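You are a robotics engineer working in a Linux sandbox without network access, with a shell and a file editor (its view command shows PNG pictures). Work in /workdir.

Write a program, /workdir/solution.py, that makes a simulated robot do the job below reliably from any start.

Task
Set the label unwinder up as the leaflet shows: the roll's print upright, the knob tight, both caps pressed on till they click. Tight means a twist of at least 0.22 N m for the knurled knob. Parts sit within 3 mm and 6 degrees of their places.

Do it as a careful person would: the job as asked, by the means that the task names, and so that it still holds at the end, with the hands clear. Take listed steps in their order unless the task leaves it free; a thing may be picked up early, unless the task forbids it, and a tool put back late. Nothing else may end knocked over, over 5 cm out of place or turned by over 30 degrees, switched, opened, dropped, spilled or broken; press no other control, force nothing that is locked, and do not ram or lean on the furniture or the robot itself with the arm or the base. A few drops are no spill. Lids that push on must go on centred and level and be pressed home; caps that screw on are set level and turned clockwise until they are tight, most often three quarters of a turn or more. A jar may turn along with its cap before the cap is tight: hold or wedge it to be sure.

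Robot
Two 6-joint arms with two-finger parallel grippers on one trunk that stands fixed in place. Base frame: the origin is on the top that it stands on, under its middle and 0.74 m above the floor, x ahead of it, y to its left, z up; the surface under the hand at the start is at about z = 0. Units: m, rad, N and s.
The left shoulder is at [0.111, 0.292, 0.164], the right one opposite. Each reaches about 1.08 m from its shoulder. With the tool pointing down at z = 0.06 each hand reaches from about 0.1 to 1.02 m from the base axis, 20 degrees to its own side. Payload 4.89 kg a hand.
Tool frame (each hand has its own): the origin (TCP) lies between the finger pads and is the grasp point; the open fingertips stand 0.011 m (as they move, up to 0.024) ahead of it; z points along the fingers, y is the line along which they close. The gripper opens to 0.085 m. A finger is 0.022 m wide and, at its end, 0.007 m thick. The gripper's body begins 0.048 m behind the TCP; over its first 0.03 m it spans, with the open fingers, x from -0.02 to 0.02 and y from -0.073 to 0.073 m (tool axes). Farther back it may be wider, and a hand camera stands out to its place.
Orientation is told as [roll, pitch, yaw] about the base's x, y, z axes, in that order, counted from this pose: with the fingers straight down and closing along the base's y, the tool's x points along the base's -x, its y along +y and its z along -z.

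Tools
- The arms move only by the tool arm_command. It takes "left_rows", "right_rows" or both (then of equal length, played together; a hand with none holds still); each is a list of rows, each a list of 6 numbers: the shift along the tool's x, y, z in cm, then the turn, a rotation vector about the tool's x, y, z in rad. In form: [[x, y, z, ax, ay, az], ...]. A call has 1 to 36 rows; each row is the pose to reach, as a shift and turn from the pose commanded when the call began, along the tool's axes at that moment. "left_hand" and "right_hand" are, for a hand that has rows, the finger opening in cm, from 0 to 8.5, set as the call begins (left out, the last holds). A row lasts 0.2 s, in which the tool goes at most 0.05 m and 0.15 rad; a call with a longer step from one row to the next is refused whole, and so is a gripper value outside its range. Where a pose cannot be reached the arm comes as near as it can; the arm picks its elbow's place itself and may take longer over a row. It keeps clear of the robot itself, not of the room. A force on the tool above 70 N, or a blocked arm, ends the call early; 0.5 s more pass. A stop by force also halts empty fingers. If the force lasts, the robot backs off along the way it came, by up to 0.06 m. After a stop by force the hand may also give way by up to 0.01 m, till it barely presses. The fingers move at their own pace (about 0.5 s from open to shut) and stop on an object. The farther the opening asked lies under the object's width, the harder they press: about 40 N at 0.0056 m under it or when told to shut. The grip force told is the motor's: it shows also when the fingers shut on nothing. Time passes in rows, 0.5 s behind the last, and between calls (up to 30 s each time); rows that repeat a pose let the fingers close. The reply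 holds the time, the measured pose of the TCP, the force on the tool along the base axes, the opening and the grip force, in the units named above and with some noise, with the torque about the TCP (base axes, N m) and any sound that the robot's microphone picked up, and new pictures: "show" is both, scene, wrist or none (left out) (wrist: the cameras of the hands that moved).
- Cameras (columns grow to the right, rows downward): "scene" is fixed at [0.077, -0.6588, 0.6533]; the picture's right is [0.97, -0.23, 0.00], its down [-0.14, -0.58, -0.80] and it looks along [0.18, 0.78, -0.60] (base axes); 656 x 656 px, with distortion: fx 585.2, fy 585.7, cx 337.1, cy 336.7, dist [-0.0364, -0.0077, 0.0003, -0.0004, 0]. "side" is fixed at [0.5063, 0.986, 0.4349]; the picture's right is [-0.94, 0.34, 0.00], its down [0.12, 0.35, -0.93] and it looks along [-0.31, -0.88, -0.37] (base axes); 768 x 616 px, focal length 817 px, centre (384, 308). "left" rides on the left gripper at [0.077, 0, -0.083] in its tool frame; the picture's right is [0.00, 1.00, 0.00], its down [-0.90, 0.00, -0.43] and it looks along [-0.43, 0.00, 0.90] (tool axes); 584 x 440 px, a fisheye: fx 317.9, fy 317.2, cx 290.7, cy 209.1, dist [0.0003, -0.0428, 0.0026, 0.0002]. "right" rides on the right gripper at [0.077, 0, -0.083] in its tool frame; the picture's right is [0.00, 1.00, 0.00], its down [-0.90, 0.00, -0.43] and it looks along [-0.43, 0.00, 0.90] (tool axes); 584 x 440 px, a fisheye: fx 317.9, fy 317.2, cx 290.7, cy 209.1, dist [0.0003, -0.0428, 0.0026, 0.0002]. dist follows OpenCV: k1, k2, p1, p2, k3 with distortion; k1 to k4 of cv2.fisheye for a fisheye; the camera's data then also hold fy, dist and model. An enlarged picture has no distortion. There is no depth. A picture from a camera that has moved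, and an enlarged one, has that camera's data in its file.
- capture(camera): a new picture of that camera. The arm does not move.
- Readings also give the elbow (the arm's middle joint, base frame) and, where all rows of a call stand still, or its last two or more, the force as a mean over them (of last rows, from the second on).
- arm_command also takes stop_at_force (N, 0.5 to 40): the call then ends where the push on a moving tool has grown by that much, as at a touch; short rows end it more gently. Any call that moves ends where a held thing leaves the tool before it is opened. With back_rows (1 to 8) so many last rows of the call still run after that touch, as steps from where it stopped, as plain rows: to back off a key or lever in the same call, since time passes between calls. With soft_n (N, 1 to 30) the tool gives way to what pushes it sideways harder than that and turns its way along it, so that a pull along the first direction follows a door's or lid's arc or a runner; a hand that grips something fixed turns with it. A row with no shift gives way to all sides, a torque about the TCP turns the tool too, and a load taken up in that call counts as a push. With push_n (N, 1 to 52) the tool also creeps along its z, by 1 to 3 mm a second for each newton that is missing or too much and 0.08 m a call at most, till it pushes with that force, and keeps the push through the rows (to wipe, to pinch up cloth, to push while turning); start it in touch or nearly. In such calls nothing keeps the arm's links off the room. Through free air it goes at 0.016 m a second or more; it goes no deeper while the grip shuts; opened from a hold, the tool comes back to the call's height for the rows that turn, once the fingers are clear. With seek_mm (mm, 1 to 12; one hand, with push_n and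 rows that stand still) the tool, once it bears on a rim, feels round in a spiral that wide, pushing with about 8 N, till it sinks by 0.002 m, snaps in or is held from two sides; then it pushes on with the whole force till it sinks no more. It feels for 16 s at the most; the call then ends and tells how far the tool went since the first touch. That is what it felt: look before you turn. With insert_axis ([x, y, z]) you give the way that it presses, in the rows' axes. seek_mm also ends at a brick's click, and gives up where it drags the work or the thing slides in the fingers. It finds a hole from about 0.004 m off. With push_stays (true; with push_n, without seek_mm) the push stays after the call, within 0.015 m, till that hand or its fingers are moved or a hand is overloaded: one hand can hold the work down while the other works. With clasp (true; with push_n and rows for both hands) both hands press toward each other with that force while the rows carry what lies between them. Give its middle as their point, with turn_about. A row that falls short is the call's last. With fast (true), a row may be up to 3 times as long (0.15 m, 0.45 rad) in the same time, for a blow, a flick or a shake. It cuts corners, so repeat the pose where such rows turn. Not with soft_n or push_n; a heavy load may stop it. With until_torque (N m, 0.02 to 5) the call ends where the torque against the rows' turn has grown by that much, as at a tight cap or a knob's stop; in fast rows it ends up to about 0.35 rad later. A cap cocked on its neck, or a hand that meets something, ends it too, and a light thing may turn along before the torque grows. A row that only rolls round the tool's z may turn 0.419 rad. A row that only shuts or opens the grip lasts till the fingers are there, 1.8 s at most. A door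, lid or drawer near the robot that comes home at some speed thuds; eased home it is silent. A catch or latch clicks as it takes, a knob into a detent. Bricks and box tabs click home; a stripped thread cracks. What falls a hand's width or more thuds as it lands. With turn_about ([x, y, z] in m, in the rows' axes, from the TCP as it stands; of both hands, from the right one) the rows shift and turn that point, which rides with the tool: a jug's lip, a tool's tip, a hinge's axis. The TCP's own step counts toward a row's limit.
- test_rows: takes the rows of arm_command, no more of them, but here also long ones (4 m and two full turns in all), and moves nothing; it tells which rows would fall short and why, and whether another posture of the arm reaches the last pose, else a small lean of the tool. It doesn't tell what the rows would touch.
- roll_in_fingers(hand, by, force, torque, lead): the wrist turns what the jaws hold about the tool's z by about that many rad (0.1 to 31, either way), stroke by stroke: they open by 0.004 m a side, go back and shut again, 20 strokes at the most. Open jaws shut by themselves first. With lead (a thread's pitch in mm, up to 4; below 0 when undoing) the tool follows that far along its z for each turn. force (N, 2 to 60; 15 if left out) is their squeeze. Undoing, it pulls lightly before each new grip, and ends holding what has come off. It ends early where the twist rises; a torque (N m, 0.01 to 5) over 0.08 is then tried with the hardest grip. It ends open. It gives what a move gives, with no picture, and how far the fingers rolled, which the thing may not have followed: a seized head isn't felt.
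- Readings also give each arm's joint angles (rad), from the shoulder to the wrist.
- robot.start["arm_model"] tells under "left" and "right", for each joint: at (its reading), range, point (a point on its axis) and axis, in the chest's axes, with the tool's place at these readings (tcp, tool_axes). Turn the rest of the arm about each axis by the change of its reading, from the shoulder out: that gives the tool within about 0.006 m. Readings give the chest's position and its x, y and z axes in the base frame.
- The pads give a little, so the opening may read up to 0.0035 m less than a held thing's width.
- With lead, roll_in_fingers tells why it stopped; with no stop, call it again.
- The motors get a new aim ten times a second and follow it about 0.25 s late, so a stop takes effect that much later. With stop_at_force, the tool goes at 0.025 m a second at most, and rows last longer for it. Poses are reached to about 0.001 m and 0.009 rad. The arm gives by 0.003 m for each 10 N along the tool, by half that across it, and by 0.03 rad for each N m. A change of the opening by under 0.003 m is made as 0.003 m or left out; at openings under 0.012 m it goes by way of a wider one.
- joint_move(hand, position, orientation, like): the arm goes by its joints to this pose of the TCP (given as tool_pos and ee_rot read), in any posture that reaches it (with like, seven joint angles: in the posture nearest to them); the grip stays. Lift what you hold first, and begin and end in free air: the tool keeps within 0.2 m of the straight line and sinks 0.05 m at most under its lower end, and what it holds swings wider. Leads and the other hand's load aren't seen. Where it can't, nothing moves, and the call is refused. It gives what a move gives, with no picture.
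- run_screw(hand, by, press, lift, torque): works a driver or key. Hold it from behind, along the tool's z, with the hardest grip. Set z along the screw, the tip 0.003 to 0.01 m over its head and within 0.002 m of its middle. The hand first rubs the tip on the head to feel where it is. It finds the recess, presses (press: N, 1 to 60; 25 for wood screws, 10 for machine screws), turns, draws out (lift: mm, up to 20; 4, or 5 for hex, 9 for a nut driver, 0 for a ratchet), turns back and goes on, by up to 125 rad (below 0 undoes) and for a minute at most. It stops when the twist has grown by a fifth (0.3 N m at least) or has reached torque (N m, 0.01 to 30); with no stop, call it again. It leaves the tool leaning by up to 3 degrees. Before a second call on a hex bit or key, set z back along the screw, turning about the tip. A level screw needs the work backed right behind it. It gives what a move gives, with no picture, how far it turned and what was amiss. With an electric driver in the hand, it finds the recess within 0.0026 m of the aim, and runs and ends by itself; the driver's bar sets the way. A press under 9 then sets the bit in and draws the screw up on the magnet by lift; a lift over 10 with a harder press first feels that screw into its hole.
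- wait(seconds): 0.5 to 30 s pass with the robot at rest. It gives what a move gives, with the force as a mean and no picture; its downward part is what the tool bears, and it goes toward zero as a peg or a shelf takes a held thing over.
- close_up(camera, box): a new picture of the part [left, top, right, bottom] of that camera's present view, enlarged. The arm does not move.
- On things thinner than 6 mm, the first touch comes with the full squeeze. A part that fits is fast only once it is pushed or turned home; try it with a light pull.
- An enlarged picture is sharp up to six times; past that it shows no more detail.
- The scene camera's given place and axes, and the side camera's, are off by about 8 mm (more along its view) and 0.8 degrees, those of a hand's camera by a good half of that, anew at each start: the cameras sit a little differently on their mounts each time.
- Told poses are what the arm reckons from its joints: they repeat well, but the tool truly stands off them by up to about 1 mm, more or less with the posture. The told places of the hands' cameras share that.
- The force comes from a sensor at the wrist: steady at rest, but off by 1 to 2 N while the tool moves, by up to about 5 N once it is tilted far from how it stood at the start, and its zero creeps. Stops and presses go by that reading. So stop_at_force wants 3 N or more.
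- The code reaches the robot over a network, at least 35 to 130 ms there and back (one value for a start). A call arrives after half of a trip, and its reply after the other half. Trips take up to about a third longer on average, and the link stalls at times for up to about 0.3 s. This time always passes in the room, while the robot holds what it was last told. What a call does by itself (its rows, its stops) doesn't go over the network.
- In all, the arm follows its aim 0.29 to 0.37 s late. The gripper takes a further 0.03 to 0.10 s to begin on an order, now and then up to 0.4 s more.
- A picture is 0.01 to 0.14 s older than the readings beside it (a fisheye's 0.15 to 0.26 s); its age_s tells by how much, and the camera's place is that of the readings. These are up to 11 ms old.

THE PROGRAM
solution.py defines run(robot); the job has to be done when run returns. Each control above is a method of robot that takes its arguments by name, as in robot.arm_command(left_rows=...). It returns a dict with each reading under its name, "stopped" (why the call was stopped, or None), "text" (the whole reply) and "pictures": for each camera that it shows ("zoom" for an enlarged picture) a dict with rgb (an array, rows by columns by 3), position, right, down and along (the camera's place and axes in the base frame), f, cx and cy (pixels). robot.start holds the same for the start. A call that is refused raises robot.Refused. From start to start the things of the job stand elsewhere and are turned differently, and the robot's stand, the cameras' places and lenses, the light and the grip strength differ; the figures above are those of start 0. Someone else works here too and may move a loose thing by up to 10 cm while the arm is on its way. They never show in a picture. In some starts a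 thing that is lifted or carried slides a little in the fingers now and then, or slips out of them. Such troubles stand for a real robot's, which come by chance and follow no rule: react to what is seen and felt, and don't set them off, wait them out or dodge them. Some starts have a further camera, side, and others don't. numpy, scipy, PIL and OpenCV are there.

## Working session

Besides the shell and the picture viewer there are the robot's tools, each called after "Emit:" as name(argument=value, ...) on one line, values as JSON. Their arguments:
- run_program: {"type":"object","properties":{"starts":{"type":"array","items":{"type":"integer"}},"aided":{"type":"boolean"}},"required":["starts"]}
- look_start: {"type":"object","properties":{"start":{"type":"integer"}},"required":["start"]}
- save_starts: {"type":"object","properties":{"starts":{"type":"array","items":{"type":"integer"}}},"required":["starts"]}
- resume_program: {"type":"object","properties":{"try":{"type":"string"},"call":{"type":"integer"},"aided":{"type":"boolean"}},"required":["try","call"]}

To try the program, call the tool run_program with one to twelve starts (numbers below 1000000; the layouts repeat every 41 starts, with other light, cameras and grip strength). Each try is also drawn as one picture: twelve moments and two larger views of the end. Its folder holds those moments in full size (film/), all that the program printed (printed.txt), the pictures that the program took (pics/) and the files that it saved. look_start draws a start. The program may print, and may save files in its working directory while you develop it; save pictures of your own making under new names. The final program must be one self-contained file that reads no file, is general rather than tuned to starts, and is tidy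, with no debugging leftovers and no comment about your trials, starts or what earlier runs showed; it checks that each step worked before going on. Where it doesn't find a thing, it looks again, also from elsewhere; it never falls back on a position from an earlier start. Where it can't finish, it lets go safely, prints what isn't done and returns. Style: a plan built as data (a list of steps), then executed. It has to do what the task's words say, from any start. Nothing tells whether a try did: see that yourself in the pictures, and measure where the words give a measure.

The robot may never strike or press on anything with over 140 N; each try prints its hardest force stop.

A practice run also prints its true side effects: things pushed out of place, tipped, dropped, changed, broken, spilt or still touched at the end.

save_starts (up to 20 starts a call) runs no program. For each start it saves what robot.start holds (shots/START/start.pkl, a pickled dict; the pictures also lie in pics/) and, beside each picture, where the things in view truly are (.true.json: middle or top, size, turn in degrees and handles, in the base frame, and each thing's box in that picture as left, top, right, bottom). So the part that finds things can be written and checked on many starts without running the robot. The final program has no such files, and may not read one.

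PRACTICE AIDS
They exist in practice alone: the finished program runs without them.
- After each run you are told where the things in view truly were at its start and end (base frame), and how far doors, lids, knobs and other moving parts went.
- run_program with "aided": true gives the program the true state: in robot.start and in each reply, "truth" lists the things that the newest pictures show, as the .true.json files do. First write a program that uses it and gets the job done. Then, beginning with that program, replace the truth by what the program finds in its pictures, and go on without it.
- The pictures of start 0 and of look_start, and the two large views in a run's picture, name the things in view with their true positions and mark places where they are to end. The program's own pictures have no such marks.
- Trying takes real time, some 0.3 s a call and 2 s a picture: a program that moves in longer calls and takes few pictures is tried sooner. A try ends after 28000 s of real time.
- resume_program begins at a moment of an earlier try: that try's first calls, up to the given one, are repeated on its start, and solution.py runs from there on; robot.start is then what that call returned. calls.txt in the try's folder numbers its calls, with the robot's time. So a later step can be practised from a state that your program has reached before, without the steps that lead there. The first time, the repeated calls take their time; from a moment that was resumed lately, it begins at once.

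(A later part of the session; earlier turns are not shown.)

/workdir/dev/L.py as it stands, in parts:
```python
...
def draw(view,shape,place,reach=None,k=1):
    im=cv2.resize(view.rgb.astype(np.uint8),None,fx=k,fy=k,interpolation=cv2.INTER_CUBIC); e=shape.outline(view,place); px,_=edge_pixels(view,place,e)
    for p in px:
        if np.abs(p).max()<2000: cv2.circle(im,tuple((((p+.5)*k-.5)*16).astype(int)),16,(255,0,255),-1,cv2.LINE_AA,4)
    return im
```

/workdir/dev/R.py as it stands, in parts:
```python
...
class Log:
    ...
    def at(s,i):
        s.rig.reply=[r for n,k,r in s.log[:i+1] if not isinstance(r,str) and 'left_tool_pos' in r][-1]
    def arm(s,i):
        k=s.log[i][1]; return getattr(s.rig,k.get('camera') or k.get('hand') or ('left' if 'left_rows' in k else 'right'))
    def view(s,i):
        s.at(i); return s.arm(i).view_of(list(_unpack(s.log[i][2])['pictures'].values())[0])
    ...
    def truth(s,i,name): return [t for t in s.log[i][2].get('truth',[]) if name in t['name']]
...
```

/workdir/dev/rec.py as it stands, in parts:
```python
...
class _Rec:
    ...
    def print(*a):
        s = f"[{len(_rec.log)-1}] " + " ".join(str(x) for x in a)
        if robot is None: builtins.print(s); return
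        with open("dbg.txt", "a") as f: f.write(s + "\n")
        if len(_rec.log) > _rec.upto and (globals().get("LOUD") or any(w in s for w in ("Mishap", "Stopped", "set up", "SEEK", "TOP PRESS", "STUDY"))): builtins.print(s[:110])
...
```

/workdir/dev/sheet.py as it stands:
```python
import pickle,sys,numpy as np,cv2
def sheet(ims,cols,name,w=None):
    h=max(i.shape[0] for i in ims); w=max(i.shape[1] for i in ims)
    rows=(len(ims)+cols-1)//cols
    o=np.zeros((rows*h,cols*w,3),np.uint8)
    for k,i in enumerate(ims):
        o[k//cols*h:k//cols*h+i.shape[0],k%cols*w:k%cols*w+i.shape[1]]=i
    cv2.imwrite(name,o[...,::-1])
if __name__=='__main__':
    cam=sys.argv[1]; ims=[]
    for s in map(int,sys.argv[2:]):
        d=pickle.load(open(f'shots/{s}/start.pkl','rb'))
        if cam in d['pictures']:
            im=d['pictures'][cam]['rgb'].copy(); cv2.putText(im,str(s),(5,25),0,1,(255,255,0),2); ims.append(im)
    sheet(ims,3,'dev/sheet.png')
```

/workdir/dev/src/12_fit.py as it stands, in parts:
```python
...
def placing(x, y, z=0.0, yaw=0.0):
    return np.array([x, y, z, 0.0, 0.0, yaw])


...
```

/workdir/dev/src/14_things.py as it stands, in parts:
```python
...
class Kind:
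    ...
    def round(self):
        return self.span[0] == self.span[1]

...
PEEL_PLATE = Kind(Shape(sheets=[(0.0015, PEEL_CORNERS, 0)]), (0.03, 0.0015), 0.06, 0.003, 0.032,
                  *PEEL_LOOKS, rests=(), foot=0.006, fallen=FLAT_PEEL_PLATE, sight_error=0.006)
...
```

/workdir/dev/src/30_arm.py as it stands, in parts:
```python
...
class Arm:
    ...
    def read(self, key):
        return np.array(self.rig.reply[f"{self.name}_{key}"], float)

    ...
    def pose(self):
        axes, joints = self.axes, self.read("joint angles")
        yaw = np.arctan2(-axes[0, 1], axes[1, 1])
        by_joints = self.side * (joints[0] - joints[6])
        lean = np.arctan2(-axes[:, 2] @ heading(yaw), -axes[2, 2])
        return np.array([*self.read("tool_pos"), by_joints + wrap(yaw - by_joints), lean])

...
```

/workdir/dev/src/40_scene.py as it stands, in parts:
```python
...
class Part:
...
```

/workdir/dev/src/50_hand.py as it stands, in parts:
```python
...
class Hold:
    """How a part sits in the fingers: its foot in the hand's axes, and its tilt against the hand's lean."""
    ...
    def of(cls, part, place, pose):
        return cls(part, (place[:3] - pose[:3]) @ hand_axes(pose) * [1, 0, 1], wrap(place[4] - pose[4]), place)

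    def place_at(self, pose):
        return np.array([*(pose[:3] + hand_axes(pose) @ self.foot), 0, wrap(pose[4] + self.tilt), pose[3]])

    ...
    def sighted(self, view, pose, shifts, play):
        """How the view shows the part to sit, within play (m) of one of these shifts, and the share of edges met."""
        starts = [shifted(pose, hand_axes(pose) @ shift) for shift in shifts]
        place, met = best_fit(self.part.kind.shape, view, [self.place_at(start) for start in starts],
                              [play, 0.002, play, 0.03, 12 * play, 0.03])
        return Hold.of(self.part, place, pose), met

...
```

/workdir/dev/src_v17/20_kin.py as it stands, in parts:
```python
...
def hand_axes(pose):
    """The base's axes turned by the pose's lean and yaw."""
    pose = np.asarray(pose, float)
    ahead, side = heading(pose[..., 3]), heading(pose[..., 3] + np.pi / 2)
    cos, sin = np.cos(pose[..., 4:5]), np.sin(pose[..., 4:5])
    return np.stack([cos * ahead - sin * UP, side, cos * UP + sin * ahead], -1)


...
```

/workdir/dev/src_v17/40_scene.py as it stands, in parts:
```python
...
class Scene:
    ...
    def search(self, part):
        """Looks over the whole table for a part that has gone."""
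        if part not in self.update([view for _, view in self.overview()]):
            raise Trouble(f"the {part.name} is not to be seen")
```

Emit:
run_program(starts=[106,107,110,111,112,113,114,115,116,117,118,119], aided=true)

```text
start 106: the program ran to its end; ended at 866 s after 369 calls; force stops 0; side effects: none; picture: runs/028_start106/film.png
truly, at the start (base frame, m): hub flange middle [0.456, 0.371, 0.025], turned 56.0 degrees; basil label roll middle [0.254, 0.24, 0.023], turned 126.0 degrees; cover flange middle [0.395, 0.169, 0.009], turned 128.0 degrees; guide roller middle [0.109, -0.158, 0.025], turned -161.0 degrees; guide roller middle [0.119, -0.057, 0.025], turned 95.0 degrees; peel plate middle [0.392, -0.221, 0.036], turned -119.0 degrees; knurled knob middle [0.113, 0.045, 0.009], turned 137.0 degrees; retaining cap middle [0.245, -0.304, 0.008], turned -25.0 degrees; retaining cap middle [0.29, -0.237, 0.008], turned -146.0 degrees; leaflet middle [0.578, 0.042, 0.133], turned -91.0 degrees; plate stand middle [0.392, -0.221, 0.008], turned -119.0 degrees
truly, at the end (base frame, m): hub flange middle [0.285, 0.07, 0.041], turned 59.0 degrees; basil label roll middle [0.285, 0.07, 0.042], turned 111.0 degrees; cover flange middle [0.284, 0.07, 0.075], turned 128.0 degrees; guide roller middle [0.325, -0.025, 0.041], turned -87.0 degrees; guide roller middle [0.249, -0.055, 0.041], turned -3.0 degrees; peel plate middle [0.285, -0.107, 0.04], turned 0.0 degrees; knurled knob middle [0.285, 0.07, 0.092], turned 59.0 degrees; retaining cap middle [0.325, -0.025, 0.075], turned -10.0 degrees; retaining cap middle [0.25, -0.055, 0.075], turned -118.0 degrees
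[162]    STUDY knob 4 [ 0.0792 -0.0129  0.009 ] [-0.001  -0.0372  3.6622] 0.66
[206]    STUDY knob 4 [0.1488 0.0074 0.0092] [-0.0045 -0.0039  6.0381] 0.69
[347]    STUDY peel plate 4 [ 0.3913 -0.2223  0.0361] [0.0032 0.0013 4.199 ] 0.71
[365] The label unwinder is set up.

start 107: the program ran to its end; ended at 684 s after 300 calls; force stops 0; side effects: none; picture: runs/028_start107/film.png
truly, at the start (base frame, m): hub flange middle [0.159, 0.019, 0.025], turned 112.0 degrees; basil label roll middle [0.208, 0.371, 0.023], turned -64.0 degrees; cover flange middle [0.364, 0.222, 0.009], turned -110.0 degrees; guide roller middle [0.428, -0.007, 0.025], turned -115.0 degrees; guide roller middle [0.425, -0.161, 0.025], turned -20.0 degrees; peel plate middle [0.343, -0.184, 0.036], turned -91.0 degrees; knurled knob middle [0.445, 0.377, 0.009], turned 37.0 degrees; retaining cap middle [0.261, -0.18, 0.008], turned 135.0 degrees; retaining cap middle [0.124, -0.19, 0.008], turned 64.0 degrees; leaflet middle [0.574, 0.035, 0.133], turned -90.0 degrees; plate stand middle [0.343, -0.184, 0.008], turned -91.0 degrees
truly, at the end (base frame, m): hub flange middle [0.285, 0.07, 0.041], turned 21.0 degrees; basil label roll middle [0.286, 0.07, 0.042], turned -124.0 degrees; cover flange middle [0.286, 0.07, 0.075], turned -110.0 degrees; guide roller middle [0.325, -0.025, 0.041], turned 170.0 degrees; guide roller middle [0.25, -0.056, 0.041], turned 39.0 degrees; peel plate middle [0.285, -0.107, 0.04], turned -180.0 degrees; knurled knob middle [0.285, 0.07, 0.092], turned 1.0 degrees; retaining cap middle [0.25, -0.055, 0.075], turned 134.0 degrees; retaining cap middle [0.325, -0.025, 0.075], turned 80.0 degrees
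[251] Mishap: the left arm was stopped on its way: stopped in row 6 (left hand): the held thing left the tool;
[277]    STUDY peel plate 4 [ 0.2884 -0.1839  0.0013] [0.0076 1.545  4.8105] 0.76
[296] The label unwinder is set up.

start 110: the program ran to its end; ended at 563 s after 279 calls; force stops 0; side effects: none; picture: runs/028_start110/film.png
truly, at the start (base frame, m): hub flange middle [0.139, 0.048, 0.025], turned 91.0 degrees; basil label roll middle [0.172, 0.302, 0.023], turned -112.0 degrees; cover flange middle [0.33, 0.297, 0.009], turned 105.0 degrees; guide roller middle [0.246, -0.118, 0.025], turned 23.0 degrees; guide roller middle [0.394, -0.25, 0.025], turned -112.0 degrees; peel plate middle [0.444, -0.12, 0.036], turned -103.0 degrees; knurled knob middle [0.447, 0.289, 0.009], turned -173.0 degrees; retaining cap middle [0.293, -0.27, 0.008], turned 110.0 degrees; retaining cap middle [0.33, -0.116, 0.008], turned -66.0 degrees; plate stand middle [0.444, -0.12, 0.008], turned -103.0 degrees; leaflet middle [0.611, 0.062, 0.133], turned -89.0 degrees; thick roller middle [0.31, -0.342, 0.03], turned -90.0 degrees; thumb nut middle [0.435, -0.415, 0.009], turned -90.0 degrees
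truly, at the end (base frame, m): hub flange middle [0.335, 0.12, 0.041], turned 151.0 degrees; basil label roll middle [0.335, 0.12, 0.042], turned -96.0 degrees; cover flange middle [0.335, 0.12, 0.075], turned 104.0 degrees; guide roller middle [0.375, 0.025, 0.041], turned -66.0 degrees; guide roller middle [0.3, -0.006, 0.041], turned -36.0 degrees; peel plate middle [0.335, -0.057, 0.04], turned 180.0 degrees; knurled knob middle [0.335, 0.12, 0.092], turned 162.0 degrees; retaining cap middle [0.375, 0.025, 0.075], turned 173.0 degrees; retaining cap middle [0.3, -0.005, 0.075], turned -112.0 degrees
[275] The label unwinder is set up.

start 111: the program ran to its end; ended at 628 s after 291 calls; force stops 0; side effects: none; picture: runs/028_start111/film.png
truly, at the start (base frame, m): hub flange middle [0.087, 0.114, 0.025], turned -172.0 degrees; basil label roll middle [0.42, 0.347, 0.023], turned 117.0 degrees; cover flange middle [0.278, 0.228, 0.009], turned -83.0 degrees; guide roller middle [0.178, 0.02, 0.025], turned 126.0 degrees; guide roller middle [0.405, -0.019, 0.025], turned 43.0 degrees; peel plate middle [0.335, -0.202, 0.036], turned -94.0 degrees; knurled knob middle [0.322, 0.322, 0.009], turned -159.0 degrees; retaining cap middle [0.427, -0.139, 0.008], turned -146.0 degrees; retaining cap middle [0.398, -0.185, 0.008], turned -149.0 degrees; leaflet middle [0.577, 0.047, 0.133], turned -90.0 degrees; plate stand middle [0.335, -0.202, 0.008], turned -94.0 degrees
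truly, at the end (base frame, m): hub flange middle [0.284, 0.07, 0.041], turned 174.0 degrees; basil label roll middle [0.285, 0.07, 0.042], turned 118.0 degrees; cover flange middle [0.285, 0.07, 0.075], turned -87.0 degrees; guide roller middle [0.326, -0.025, 0.041], turned 81.0 degrees; guide roller middle [0.249, -0.055, 0.041], turned 89.0 degrees; peel plate middle [0.284, -0.107, 0.04], turned 180.0 degrees; knurled knob middle [0.285, 0.07, 0.092], turned -180.0 degrees; retaining cap middle [0.325, -0.025, 0.075], turned -85.0 degrees; retaining cap middle [0.25, -0.055, 0.075], turned -119.0 degrees
[105]    STUDY hub flange 4 [0.1556 0.1696 0.0256] [-0.0014 -0.0028  0.0621] 0.68
[287] The label unwinder is set up.

start 112: the program ran to its end; ended at 721 s after 332 calls; force stops 0; side effects: none; picture: runs/028_start112/film.png
truly, at the start (base frame, m): hub flange middle [0.216, 0.216, 0.025], turned -84.0 degrees; basil label roll middle [0.357, 0.391, 0.023], turned -20.0 degrees; cover flange middle [0.362, 0.22, 0.009], turned 112.0 degrees; guide roller middle [0.402, 0.087, 0.025], turned -17.0 degrees; guide roller middle [0.282, -0.334, 0.025], turned -168.0 degrees; peel plate middle [0.321, -0.239, 0.036], turned -108.0 degrees; knurled knob middle [0.072, 0.126, 0.009], turned -58.0 degrees; retaining cap middle [0.247, -0.182, 0.008], turned 39.0 degrees; retaining cap middle [0.4, -0.063, 0.008], turned -177.0 degrees; leaflet middle [0.575, 0.126, 0.133], turned -89.0 degrees; plate stand middle [0.321, -0.239, 0.008], turned -108.0 degrees
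truly, at the end (base frame, m): hub flange middle [0.285, 0.069, 0.041], turned -82.0 degrees; basil label roll middle [0.285, 0.07, 0.042], turned -19.0 degrees; cover flange middle [0.285, 0.07, 0.075], turned 112.0 degrees; guide roller middle [0.326, -0.025, 0.041], turned -32.0 degrees; guide roller middle [0.25, -0.055, 0.041], turned -150.0 degrees; peel plate middle [0.285, -0.107, 0.04], turned 0.0 degrees; knurled knob middle [0.285, 0.07, 0.092], turned -48.0 degrees; retaining cap middle [0.25, -0.055, 0.075], turned 65.0 degrees; retaining cap middle [0.325, -0.025, 0.075], turned 138.0 degrees
[105]    STUDY hub flange 4 [0.2241 0.2776 0.0253] [ 0.0028 -0.0011  0.0707] 0.76
[117] Mishap: the right arm was stopped on its way: stopped in row 5 (right hand): the held thing left the too
[143]    STUDY hub flange 4 [0.2358 0.2529 0.0255] [ 0.002  -0.0011  0.0698] 0.78
[328] The label unwinder is set up.

start 113: the program ran to its end; ended at 591 s after 256 calls; force stops 0; side effects: none; picture: runs/028_start113/film.png
truly, at the start (base frame, m): hub flange middle [0.179, 0.295, 0.025], turned -81.0 degrees; basil label roll middle [0.29, 0.407, 0.023], turned -86.0 degrees; cover flange middle [0.359, 0.249, 0.009], turned -91.0 degrees; guide roller middle [0.404, -0.104, 0.025], turned 147.0 degrees; guide roller middle [0.114, -0.021, 0.025], turned -22.0 degrees; peel plate middle [0.375, -0.206, 0.036], turned -90.0 degrees; knurled knob middle [0.412, 0.376, 0.009], turned -142.0 degrees; retaining cap middle [0.295, -0.245, 0.008], turned 32.0 degrees; retaining cap middle [0.474, -0.141, 0.008], turned -171.0 degrees; leaflet middle [0.543, 0.109, 0.133], turned -93.0 degrees; plate stand middle [0.375, -0.206, 0.008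], turned -90.0 degrees
truly, at the end (base frame, m): hub flange middle [0.285, 0.071, 0.041], turned -95.0 degrees; basil label roll middle [0.286, 0.071, 0.042], turned -101.0 degrees; cover flange middle [0.285, 0.07, 0.075], turned -92.0 degrees; guide roller middle [0.326, -0.025, 0.041], turned -107.0 degrees; guide roller middle [0.25, -0.055, 0.041], turned -97.0 degrees; peel plate middle [0.285, -0.107, 0.04], turned 180.0 degrees; knurled knob middle [0.285, 0.07, 0.092], turned -150.0 degrees; retaining cap middle [0.25, -0.055, 0.075], turned 62.0 degrees; retaining cap middle [0.325, -0.025, 0.075], turned -5.0 degrees
[252] The label unwinder is set up.

start 114: the program ran to its end; ended at 625 s after 274 calls; force stops 0; side effects: none; picture: runs/028_start114/film.png
truly, at the start (base frame, m): hub flange middle [0.177, 0.164, 0.025], turned -8.0 degrees; basil label roll middle [0.575, 0.34, 0.023], turned 68.0 degrees; cover flange middle [0.302, 0.351, 0.009], turned -77.0 degrees; guide roller middle [0.454, -0.07, 0.025], turned 53.0 degrees; guide roller middle [0.472, -0.156, 0.025], turned 165.0 degrees; peel plate middle [0.399, -0.193, 0.036], turned -111.0 degrees; knurled knob middle [0.477, 0.305, 0.009], turned -2.0 degrees; retaining cap middle [0.265, -0.302, 0.008], turned 140.0 degrees; retaining cap middle [0.169, -0.22, 0.008], turned 29.0 degrees; leaflet middle [0.624, -0.002, 0.133], turned -89.0 degrees; plate stand middle [0.399, -0.193, 0.008], turned -111.0 degrees
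truly, at the end (base frame, m): hub flange middle [0.335, 0.07, 0.041], turned -21.0 degrees; basil label roll middle [0.335, 0.071, 0.042], turned 22.0 degrees; cover flange middle [0.335, 0.069, 0.075], turned -107.0 degrees; guide roller middle [0.375, -0.026, 0.041], turned 38.0 degrees; guide roller middle [0.299, -0.055, 0.041], turned 74.0 degrees; peel plate middle [0.335, -0.107, 0.04], turned 0.0 degrees; knurled knob middle [0.335, 0.07, 0.092], turned -50.0 degrees; retaining cap middle [0.375, -0.025, 0.075], turned 169.0 degrees; retaining cap middle [0.3, -0.055, 0.075], turned 44.0 degrees
[266]    SEEK 3.9 None
[270] The label unwinder is set up.

start 115: the program ran to its end; ended at 651 s after 293 calls; force stops 0; side effects: none; picture: runs/028_start115/film.png
truly, at the start (base frame, m): hub flange middle [0.27, 0.342, 0.025], turned -151.0 degrees; basil label roll middle [0.141, 0.164, 0.023], turned 8.0 degrees; cover flange middle [0.429, 0.277, 0.009], turned 125.0 degrees; guide roller middle [0.301, -0.159, 0.025], turned -6.0 degrees; guide roller middle [0.214, -0.249, 0.025], turned -117.0 degrees; peel plate middle [0.431, -0.168, 0.036], turned -92.0 degrees; knurled knob middle [0.229, 0.221, 0.009], turned 139.0 degrees; retaining cap middle [0.357, -0.158, 0.008], turned -47.0 degrees; retaining cap middle [0.274, -0.216, 0.008], turned 169.0 degrees; leaflet middle [0.624, 0.085, 0.133], turned -90.0 degrees; plate stand middle [0.431, -0.168, 0.008], turned -92.0 degrees
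truly, at the end (base frame, m): hub flange middle [0.334, 0.12, 0.041], turned -166.0 degrees; basil label roll middle [0.334, 0.121, 0.042], turned -7.0 degrees; cover flange middle [0.334, 0.12, 0.075], turned 125.0 degrees; guide roller middle [0.375, 0.026, 0.041], turned -82.0 degrees; guide roller middle [0.299, -0.005, 0.041], turned -88.0 degrees; peel plate middle [0.335, -0.057, 0.04], turned -179.0 degrees; knurled knob middle [0.335, 0.12, 0.092], turned 66.0 degrees; retaining cap middle [0.3, -0.005, 0.075], turned -2.0 degrees; retaining cap middle [0.375, 0.025, 0.075], turned -147.0 degrees
[120] Mishap: the right arm was stopped on its way: stopped in row 6 (right hand): the held thing left the too
[146]    STUDY cover flange 4 [0.4296 0.2779 0.0095] [ 0.0002 -0.0037  5.5405] 0.55
[285]    SEEK 3.0 None
[289] The label unwinder is set up.

start 116: the program ran to its end; ended at 810 s after 376 calls; force stops 0; side effects: none; picture: runs/028_start116/film.png
truly, at the start (base frame, m): hub flange middle [0.15, 0.291, 0.025], turned -84.0 degrees; basil label roll middle [0.403, 0.423, 0.023], turned -98.0 degrees; cover flange middle [0.169, 0.125, 0.009], turned 65.0 degrees; guide roller middle [0.402, -0.222, 0.025], turned -30.0 degrees; guide roller middle [0.495, -0.242, 0.025], turned 88.0 degrees; peel plate middle [0.328, -0.18, 0.036], turned -70.0 degrees; knurled knob middle [0.315, 0.326, 0.009], turned 25.0 degrees; retaining cap middle [0.233, -0.116, 0.008], turned 174.0 degrees; retaining cap middle [0.401, -0.295, 0.008], turned -172.0 degrees; leaflet middle [0.573, 0.107, 0.133], turned -99.0 degrees; plate stand middle [0.328, -0.18, 0.008], turned -70.0 degrees; thick roller middle [0.31, -0.342, 0.03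], turned -90.0 degrees
truly, at the end (base frame, m): hub flange middle [0.336, 0.12, 0.041], turned -98.0 degrees; basil label roll middle [0.336, 0.119, 0.042], turned -94.0 degrees; cover flange middle [0.335, 0.12, 0.075], turned 49.0 degrees; guide roller middle [0.375, 0.025, 0.041], turned -110.0 degrees; guide roller middle [0.3, -0.006, 0.041], turned 163.0 degrees; peel plate middle [0.335, -0.057, 0.04], turned 180.0 degrees; knurled knob middle [0.335, 0.12, 0.092], turned 1.0 degrees; retaining cap middle [0.3, -0.005, 0.075], turned 175.0 degrees; retaining cap middle [0.375, 0.025, 0.075], turned -143.0 degrees
[185] Mishap: the right arm was stopped on its way: stopped in row 6 (right hand): the held thing left the too
[211]    STUDY blue roller 4 [ 0.4014 -0.2225  0.0255] [-0.0003  0.      0.0342] 0.92
[223] Mishap: the right arm was stopped on its way: stopped in row 5 (right hand): the held thing left the too
[249]    STUDY blue roller 4 [ 0.4681 -0.2286  0.0134] [-0.0265  1.571   5.9908] 0.65
[292]    STUDY blue roller 4 [ 0.4759 -0.242   0.0252] [0.0003 0.0003 0.0244] 0.93
[372] The label unwinder is set up.

start 117: the program ran to its end; ended at 622 s after 278 calls; force stops 0; side effects: none; picture: runs/028_start117/film.png
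truly, at the start (base frame, m): hub flange middle [0.184, 0.317, 0.025], turned -167.0 degrees; basil label roll middle [0.343, 0.495, 0.023], turned 25.0 degrees; cover flange middle [0.498, 0.646, 0.009], turned -103.0 degrees; guide roller middle [0.485, 0.038, 0.025], turned 176.0 degrees; guide roller middle [0.251, 0.082, 0.025], turned 135.0 degrees; peel plate middle [0.415, 0.011, 0.036], turned -102.0 degrees; knurled knob middle [0.154, 0.652, 0.009], turned 161.0 degrees; retaining cap middle [0.345, 0.026, 0.008], turned -58.0 degrees; retaining cap middle [0.136, 0.092, 0.008], turned 31.0 degrees; plate stand middle [0.415, 0.011, 0.008], turned -102.0 degrees; leaflet middle [0.567, 0.301, 0.133], turned -76.0 degrees; thick roller middle [0.31, -0.142, 0.03], turned -90.0 degrees
truly, at the end (base frame, m): hub flange middle [0.335, 0.319, 0.041], turned 178.0 degrees; basil label roll middle [0.335, 0.319, 0.042], turned -6.0 degrees; cover flange middle [0.335, 0.319, 0.075], turned -149.0 degrees; guide roller middle [0.374, 0.225, 0.041], turned 131.0 degrees; guide roller middle [0.3, 0.195, 0.041], turned 120.0 degrees; peel plate middle [0.335, 0.143, 0.04], turned 0.0 degrees; knurled knob middle [0.335, 0.32, 0.092], turned 47.0 degrees; retaining cap middle [0.3, 0.195, 0.075], turned -73.0 degrees; retaining cap middle [0.375, 0.225, 0.075], turned 75.0 degrees
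[274] The label unwinder is set up.

start 118: the program ran to its end; ended at 675 s after 293 calls; force stops 0; side effects: none; picture: runs/028_start118/film.png
truly, at the start (base frame, m): hub flange middle [0.1, 0.141, 0.025], turned 55.0 degrees; basil label roll middle [0.228, 0.33, 0.023], turned -45.0 degrees; cover flange middle [0.353, 0.232, 0.009], turned -18.0 degrees; guide roller middle [0.206, -0.24, 0.025], turned 69.0 degrees; guide roller middle [0.308, -0.221, 0.025], turned 142.0 degrees; peel plate middle [0.439, -0.18, 0.036], turned -94.0 degrees; knurled knob middle [0.374, 0.337, 0.009], turned -76.0 degrees; retaining cap middle [0.196, -0.17, 0.008], turned -29.0 degrees; retaining cap middle [0.189, -0.091, 0.008], turned -79.0 degrees; leaflet middle [0.574, 0.035, 0.133], turned -90.0 degrees; plate stand middle [0.439, -0.18, 0.008], turned -94.0 degrees
truly, at the end (base frame, m): hub flange middle [0.285, 0.07, 0.041], turned 30.0 degrees; basil label roll middle [0.285, 0.069, 0.042], turned -60.0 degrees; cover flange middle [0.285, 0.07, 0.075], turned -18.0 degrees; guide roller middle [0.325, -0.025, 0.041], turned 84.0 degrees; guide roller middle [0.25, -0.056, 0.041], turned -157.0 degrees; peel plate middle [0.285, -0.107, 0.04], turned 0.0 degrees; knurled knob middle [0.285, 0.07, 0.092], turned 111.0 degrees; retaining cap middle [0.325, -0.025, 0.075], turned 31.0 degrees; retaining cap middle [0.25, -0.055, 0.075], turned -124.0 degrees
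[105]    STUDY hub flange 4 [0.0892 0.202  0.0255] [-0.0015  0.0031  0.0351] 0.55
[289] The label unwinder is set up.

start 119: the program ran to its end; ended at 706 s after 303 calls; force stops 0; side effects: none; picture: runs/028_start119/film.png
truly, at the start (base frame, m): hub flange middle [0.41, 0.464, 0.025], turned 121.0 degrees; basil label roll middle [0.197, 0.286, 0.023], turned -9.0 degrees; cover flange middle [0.405, 0.311, 0.009], turned -89.0 degrees; guide roller middle [0.174, -0.132, 0.025], turned 66.0 degrees; guide roller middle [0.08, -0.193, 0.025], turned -121.0 degrees; peel plate middle [0.345, -0.203, 0.036], turned -115.0 degrees; knurled knob middle [0.3, 0.263, 0.009], turned 13.0 degrees; retaining cap middle [0.338, -0.282, 0.008], turned -167.0 degrees; retaining cap middle [0.459, 0.006, 0.008], turned 13.0 degrees; leaflet middle [0.611, 0.159, 0.133], turned -95.0 degrees; plate stand middle [0.345, -0.203, 0.008], turned -115.0 degrees
truly, at the end (base frame, m): hub flange middle [0.336, 0.12, 0.041], turned 60.0 degrees; basil label roll middle [0.336, 0.12, 0.042], turned -24.0 degrees; cover flange middle [0.336, 0.12, 0.075], turned -89.0 degrees; guide roller middle [0.376, 0.025, 0.041], turned 81.0 degrees; guide roller middle [0.301, -0.005, 0.041], turned -151.0 degrees; peel plate middle [0.335, -0.057, 0.04], turned 0.0 degrees; knurled knob middle [0.335, 0.12, 0.092], turned -7.0 degrees; retaining cap middle [0.375, 0.025, 0.075], turned -107.0 degrees; retaining cap middle [0.3, -0.005, 0.075], turned -52.0 degrees
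[134]    STUDY label roll 4 [0.1542 0.2172 0.023 ] [0.001  0.0048 2.9331] 0.91
[299] The label unwinder is set up.
```

```bash
cd /workdir/runs; sed -n '/^\[[0-9]*\] knob/,/white roller /p' 028_start106/dbg.txt | cut -c1-130 | head -32; echo; for s in 106 114 115; do sed -n '/^\[[0-9]*\] peel/,$p' 028_start$s/dbg.txt | cut -c1-130; echo; done
```

```text
[132] knob right [ 0.1155  0.0449  0.0258 -0.2618  0.    ] [ 0.      0.     -0.2618] stages 0
[134]    measure [ 0.1127  0.0452 -0.2618] 0.71
[137]    measure [ 0.1127  0.0452 -0.2618] 0.0
[148]    traces [[0.946, 0.08, -0.013, 0.0]]
[151]    traces [[0.548, 0.083, -0.014, 0.0]]
[162]    STUDY knob 4 [ 0.0792 -0.0129  0.009 ] [-0.001  -0.0372  3.6622] 0.66
[166] knob right [ 0.0852 -0.0166  0.0283  2.5883 -0.5   ] [0.     0.     2.5883] stages 1
[167]    measure [ 0.0787 -0.0119  2.5883] 0.59
[170]    measure [ 0.0785 -0.0122  2.5883] 0.44
[171]    closed 0.0336 30.1
[172]    measure [ 0.078  -0.0118  2.581 ] 0.43
[178]    hold [-1.6  0.   0.9] 0.7 0.7 [0.45 0.43 0.71] 
[180]    set down [0.15   0.0052 0.     0.     0.     4.7124] -0.0002999999999999947
[192]    traces [[0.96, 0.149, 0.009, 0.0], [0.231, 0.53, -0.028, 1.36]]
[195]    traces [[0.92, 0.149, 0.008, 0.0]]
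[206]    STUDY knob 4 [0.1488 0.0074 0.0092] [-0.0045 -0.0039  6.0381] 0.69
[210] knob right [0.1488 0.0074 0.0258 3.8682 0.    ] [ 0.     0.    -2.415] stages 0
[211]    measure [ 0.1485  0.0069 -2.415 ] 0.68
[214]    measure [ 0.1485  0.0072 -2.415 ] 0.65
[215]    closed 0.0336 30.6
[216]    measure [0.1479 0.0073 3.8662] 0.59
[221]    hold [-2.1  0.   0.8] 1.1 1.1 [0.72 0.59 0.75] SLID
[223]    lower True 0.8 None
[224]    roll 18.326 None 4.2 4.0
[226]    roll 15.533 None 1.1 -0.4
[228]    roll 3.944 the twist at the wrist rose to the torque asked for 0.3 0.2
[231]    twist stopped in row 4 (right hand): the torque grew by the amount asked; the commanded pose is now the measured one -0.0
[234]    at seat [  0.   -1.2   2.2  -5.3 -17.8   0. ] 0.69
[237] white roller right [ 0.1185 -0.0563  0.0434  3.1416  0.    ] [0.     0.     3.1416] stages 0

[322] peel plate left [ 0.3795 -0.1758  0.0619 -0.6616  0.    ] [ 0.      0.     -0.6616] stages 0
[333]    traces [[0.854, 0.391, -0.222, 1.04], [0.226, 0.668, -0.076, 1.36]]
[336]    traces [[0.818, 0.391, -0.222, 1.04]]
[347]    STUDY peel plate 4 [ 0.3913 -0.2223  0.0361] [0.0032 0.0013 4.199 ] 0.71
[350] peel plate left [ 0.3913 -0.2223  0.062  -2.0842  0.    ] [ 0.0032  0.0013 -2.0842] stages 0
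[351]    measure [ 0.3915 -0.2223 -2.0757] 0.72
[354]    measure [ 0.3916 -0.2219 -2.0809] 0.72
[355]    closed 0.0028 34.0
[356]    measure [ 0.3916 -0.2219 -2.0898] 0.48
[360]    hold [-0.3 -0.   0.2] 0.0 0.1 [0.62 0.47 0.64] 
[362]    lower True -0.0 None
[365]    at seat [-1.8 -0.2  3.5  0.4 18.2  0. ] 0.85
[365] The label unwinder is set up.

[247] peel plate left [ 0.3937 -0.1538  0.0619 -1.8616  0.    ] [ 0.      0.     -1.8616] stages 0
[251] peel plate left [ 0.3986 -0.1904  0.0619 -1.9416  0.    ] [ 0.      0.     -1.9416] stages 0
[253]    measure [ 0.3983 -0.1938 -1.9485] 0.61
[256]    measure [ 0.3981 -0.1935 -1.9447] 0.6
[257]    closed 0.0029 34.4
[258]    measure [ 0.3983 -0.1931 -1.9558] 0.44
[262]    hold [-0.1  0.   2. ] -3.4 3.3 [0.7  0.37 0.55] SLID
[264]    lower True 2.8 None
[265]    hold [-5.   0.   2.3] 2.9 1.9 [0.7  0.3  0.66] SLID
[266]    SEEK 3.9 None
[267]    lower True 3.8 None
[270]    at seat [-2.   0.1  3.5 -2.  17.9  0. ] 0.87
[270] The label unwinder is set up.

[270] peel plate right [ 0.4313 -0.1641  0.0619  1.52    0.    ] [0.   0.   1.52] stages 0
[272]    measure [ 0.4307 -0.1666  1.531 ] 0.73
[275]    measure [ 0.4307 -0.1665  1.5302] 0.8
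[276]    closed 0.003 36.8
[277]    measure [ 0.4302 -0.1665  1.5316] 0.61
[281]    hold [-2.4  0.   3.8] -0.7 1.5 [0.83 0.35 0.8 ] SLID
[283]    lower True 3.6 None
[284]    hold [-3.6  0.  -0.5] 3.0 2.4 [0.83 0.55 0.72] SLID
[285]    SEEK 3.0 None
[286]    lower True 2.9 None
[289]    at seat [-1.3 -0.4  1.4 -4.8 12.5  0. ] 0.75
[289] The label unwinder is set up.
```

```bash
cd /workdir/dev; cat slides.py; cat L.py | head -30
```

```text
from R import *
import sys
# prints changes of the true pose of the held thing in the hand frame
for run in sys.argv[1:]:
    G=Log(run); last=None; print('==',G.dir[-14:])
    for i,(n,k,r) in enumerate(G.log):
        if isinstance(r,str) or 'left_tool_pos' not in r or i==0 or i>600: continue
        G.at(i); A=G.arm(i); P=A.pose
        if A.read('grasp_force')<10 or n=='roll_in_fingers' or A.opening<.001:
            if last is not None and 'left the tool' in str(r['stopped']): print(i,'LEFT',last[0],'tcp',P[:3],[(t['centre'],t['tilt']) for t in r['truth'] if t['name']==last[0]],r.get('heard'))
            last=None; continue
        T=[t for t in r['truth'] if norm(np.array(t['centre'])-P[:3])<.05 and min(abs(np.array(t['size'][:2])-A.opening).min(),abs(A.opening-.0245) if 'hub' in t['name'] else 1,abs(A.opening-.032) if 'cover' in t['name'] else 1)<.004]
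        if not T: continue
        t=min(T,key=lambda t:norm(np.array(t['centre'])-P[:3])); d=(np.array(t['centre'])-P[:3])@hand_axes(P)*1000
        if last is None: last=(t['name'],d,t['tilt'],d)
        if norm(d-last[1])>1.6 or abs(t['tilt']-last[2])>2:
            print(i,t['name'],'total',(d-last[3]).round(1),'tilt',t['tilt'],'z',P[2].round(3),'rows',len(k.get(A.name+'_rows',[])),[x for x in k if 'rows' not in x],str(r['stopped'])[25:60],r.get('heard','')); last=(t['name'],d,t['tilt'],last[3])
import sys,glob,json,time,pickle; sys.path.insert(0,'/workdir/dev')
from scipy.optimize import least_squares
from cam import loadpic, things, start
from sheet import sheet
for f in sorted(glob.glob('/workdir/dev/src/[0-8]*.py')): exec(compile(open(f).read(),f,'exec'))
np.set_printoptions(suppress=True,linewidth=200,precision=4)
def draw(view,shape,place,reach=None,k=1):
    im=cv2.resize(view.rgb.astype(np.uint8),None,fx=k,fy=k,interpolation=cv2.INTER_CUBIC); e=shape.outline(view,place); px,_=edge_pixels(view,place,e)
    for p in px:
        if np.abs(p).max()<2000: cv2.circle(im,tuple((((p+.5)*k-.5)*16).astype(int)),16,(255,0,255),-1,cv2.LINE_AA,4)
    return im
```

```bash
cd /workdir/dev; cat > peel.py <<'E'
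from R import *
import sys,os,re
# peel plate in the hand: truth against what check_hold made out
for d in sorted(sum((glob.glob(f'/workdir/runs/{p}*') for p in sys.argv[1:]),[])):
    if not os.path.exists(d+'/dbg.txt'): continue
    L=open(d+'/dbg.txt').read().splitlines(); G=None; part=None; out=[]
    for l in L:
        m=re.match(r"\[\d+\] ([a-z' ]+?) (left|right) \[",l)
        if m: part,arm=m.groups()
        if part!='peel plate': continue
        G=G or Log(os.path.basename(d)); i=int(re.match(r'\[(\d+)',l).group(1)); A=getattr(G.rig,arm)
        def rel():
            j=i
            while 'left_tool_pos' not in G.log[j][2]: j-=1
            G.at(i); t=G.truth(j,'peel')
            return ((np.array(t[0]['centre'])-A.pose[:3])@hand_axes(A.pose)*1000,t[0]['tilt']) if t else (np.full(3,np.nan),0)
        if ' closed ' in l: base=rel()
        if ' hold ' in l:
            r=rel(); out.append(f"true {(r[0]-base[0]).round(0)[[0,2]]} t{r[1]-base[1]} seen {l.split('hold')[1].strip()}"); base=r if 'SLID' in l else base
    for o in out:
        if 'SLID' in o or np.abs(np.array(re.search(r'\[(.*?)\]',o).group(1).split(),float)).max()>1.5: print(os.path.basename(d),o)
E
python3 peel.py 021 023 024 025 026 028
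```

```text
024_start15 true [ 1. -0.] t0 seen [-0.4  0.   2.7] -0.4 1.5 [0.82 0.3  0.69] SLID
024_start15 true [-1.  0.] t0 seen [-3.9  0.   0.1] 2.6 2.1 [0.82 0.34 0.75] SLID
024_start27 true [-0. -0.] t0 seen [-2.2 -0.   1.4] 2.8 2.0 [0.72 0.26 0.68] SLID
024_start27 true [ 0. -0.] t3 seen [-1.3  0.  -0.1] -1.5 3.1 [0.72 0.45 0.73] SLID
025_start82 true [ 1. -0.] t0 seen [ 0.  -0.   1.4] -0.3 1.0 [0.89 0.36 0.81] SLID
025_start83 true [0. 1.] t0 seen [-1.2 -0.   0.3] -0.1 1.4 [0.84 0.35 0.81] SLID
025_start98 true [-0. -4.] t0 seen [ 0.2  0.  -5.1] 0.4 4.1 [0.74 0.23 0.68] SLID
025_start99 true [-1.  1.] t0 seen [ 1.   0.  -0.1] 0.1 1.2 [0.82 0.37 0.87] SLID
028_start112 true [1. 0.] t0 seen [ 3.2  0.  -7.1] -1.5 3.8 [0.76 0.21 0.62] SLID
028_start112 true [-1. -0.] t1 seen [-0.7  0.   5.8] 0.2 4.3 [0.76 0.3  0.68] SLID
028_start114 true [1. 0.] t0 seen [-0.1  0.   2. ] -3.4 3.3 [0.7  0.37 0.55] SLID
028_start114 true [0. 0.] t3 seen [-5.   0.   2.3] 2.9 1.9 [0.7  0.3  0.66] SLID
028_start115 true [-1.  0.] t0 seen [-2.4  0.   3.8] -0.7 1.5 [0.83 0.35 0.8 ] SLID
028_start115 true [ 1. -0.] t1 seen [-3.6  0.  -0.5] 3.0 2.4 [0.83 0.55 0.72] SLID
028_start116 true [0. 0.] t0 seen [0.1 0.  2.8] -0.7 2.1 [0.67 0.25 0.61] SLID
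028_start116 true [ 1. -0.] t0 seen [ 4.   0.  -1.4] -2.3 1.8 [0.67 0.37 0.61] SLID
028_start117 true [ 1. -0.] t1 seen [-0.3  0.  -0.3] 3.1 3.4 [0.74 0.36 0.65] SLID
028_start118 true [-0.  0.] t0 seen [0.2 0.  1.8] -0.2 1.6 [0.78 0.31 0.77] SLID
028_start119 true [-0. -0.] t0 seen [ 0.1  0.  -0.5] 2.9 3.5 [0.7  0.33 0.68] SLID
```

```bash
cd /workdir/dev; python3 slides.py 024_start{10,11,12,15,18,22,23,26,27} 025_start{82,83,84,88,89,95,96,98,99,101} 028_start{106,107,110,111,112,113,114,115,116,117,118,119} 2>&1 | grep -v "LEFT\|^==\|stop_at_force\|push_n" | cut -c1-110
```

```text
179 knurled knob total [ 1.9  0.1 -0.4] tilt 101 z 0.114 rows 21 []  
221 knurled knob total [ 1.5  0.1 -0.2] tilt 11 z 0.111 rows 15 []  
289 guide roller total [-1.1  0.5 -1.1] tilt 0 z 0.128 rows 4 []  
122 hub flange total [-0.1 -0.  -6.4] tilt 0 z 0.159 rows 15 []  
320 peel plate total [ 0.4  1.5 -0.7] tilt 0 z 0.141 rows 11 []  
340 peel plate total [ 0.4 -1.4 -0.3] tilt 3 z 0.089 rows 6 []  
222 knurled knob total [-0.6 -0.  -0.2] tilt 141 z 0.113 rows 16 []  
223 knurled knob total [ 0.3 -0.3 -0.3] tilt 102 z 0.114 rows 16 []  
266 knurled knob total [-0.4  0.3  0.7] tilt 12 z 0.11 rows 19 []  
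410 peel plate total [ 1.6  0.5 -0.2] tilt 0 z 0.09 rows 6 []  
104 basil label roll total [-0.   0.1 -3. ] tilt 0 z 0.153 rows 9 []  
101 basil label roll total [-0.6 -0.5 -5.2] tilt 2 z 0.124 rows 7 []  
251 peel plate total [-0.5 -0.1 -4.4] tilt 0 z 0.14 rows 19 []  
187 guide roller total [-0.1 -1.6 -0.3] tilt 1 z 0.126 rows 4 []  
249 peel plate total [-0.9 -1.6 -0.3] tilt 1 z 0.09 rows 6 []  
85 hub flange total [-0.4 -0.6 -3.6] tilt 0 z 0.16 rows 13 []  
245 guide roller total [ -0.1  -0.  -12.9] tilt 1 z 0.128 rows 7 []  
289 retaining cap total [0.3 0.3 2.3] tilt 0 z 0.12 rows 9 []  
188 guide roller total [-1.6 -0.4 -0.1] tilt 1 z 0.138 rows 14 []  
290 peel plate total [ 0.9 -0.2 -0.9] tilt 0 z 0.134 rows 24 []  
115 hub flange total [  0.1   0.2 -10. ] tilt 0 z 0.13 rows 7 []  
153 hub flange total [-0.1 -0.5 -5.7] tilt 0 z 0.131 rows 7 []  
263 peel plate total [ 0.9  0.3 -0.1] tilt 3 z 0.089 rows 6 []  
221 guide roller total [ -0.9  -0.3 -18.7] tilt 2 z 0.128 rows 7 []  
262 guide roller total [0.2 1.  0.2] tilt 11 z 0.13 rows 16 []  
268 peel plate total [ 1.4  0.9 -0.4] tilt 1 z 0.142 rows 18 []  
87 hub flange total [ 0.5 -0.4 -7.2] tilt 0 z 0.13 rows 7 []  
295 peel plate total [-0.4  0.7 -0.3] tilt 3 z 0.091 rows 5 []  
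```

```bash
cd /workdir/dev; cat > peel2.py <<'E'
from R import *
import re,sys
ims=[]
for run in sys.argv[1:]:
    G=Log(run); L=open(G.dir+'/dbg.txt').read().splitlines()
    k=max(i for i,l in enumerate(L) if ' closed ' in l)
    i0=int(re.match(r'\[(\d+)',L[k+1]).group(1)); i1=int(re.match(r'\[(\d+)',L[k+2]).group(1))
    x,y,yaw=np.array(re.search(r'measure \[(.*?)\]',L[k+1]).group(1).split(),float)
    v=G.view(i0); A=G.arm(i0); part=Part('peel',PEEL_PLATE); h=Hold.of(part,placing(x,y,0.006,yaw),A.pose)
    s,met=h.sighted(v,A.pose,[[0,0,0]],0.002); print(run,(s.foot-h.foot)*1000,(s.tilt-h.tilt)*57,met,A.pose)
    ims.append(draw(v,PEEL_PLATE.shape,s.place_at(A.pose)))
    v=G.view(i1); ims.append(draw(v,PEEL_PLATE.shape,s.place_at(A.pose)))
H=640
ims=[cv2.resize(im,(int(im.shape[1]*H/im.shape[0]),H),interpolation=cv2.INTER_AREA) for im in ims]
cv2.imwrite('/workdir/dev/peel.png',np.hstack(ims)[...,::-1]); print(np.hstack(ims).shape)
E
python3 peel2.py 028_start112 028_start115 025_start98
```

```text
028_start112 [0.0491 0.     0.0461] -0.0875797017535267 0.7634408602150538 [ 0.3212 -0.2387  0.0628 -1.888   0.002 ]
028_start115 [-0.416  0.     0.631] 0.062444531928860236 0.8295454545454546 [ 0.4306 -0.1668  0.0622  1.532   0.001 ]
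025_start98 [-0.1792  0.      0.3591] -0.08731680016793719 0.7386363636363636 [ 0.4571 -0.0681  0.0621 -1.875  -0.    ]
(640, 3840, 3)
```

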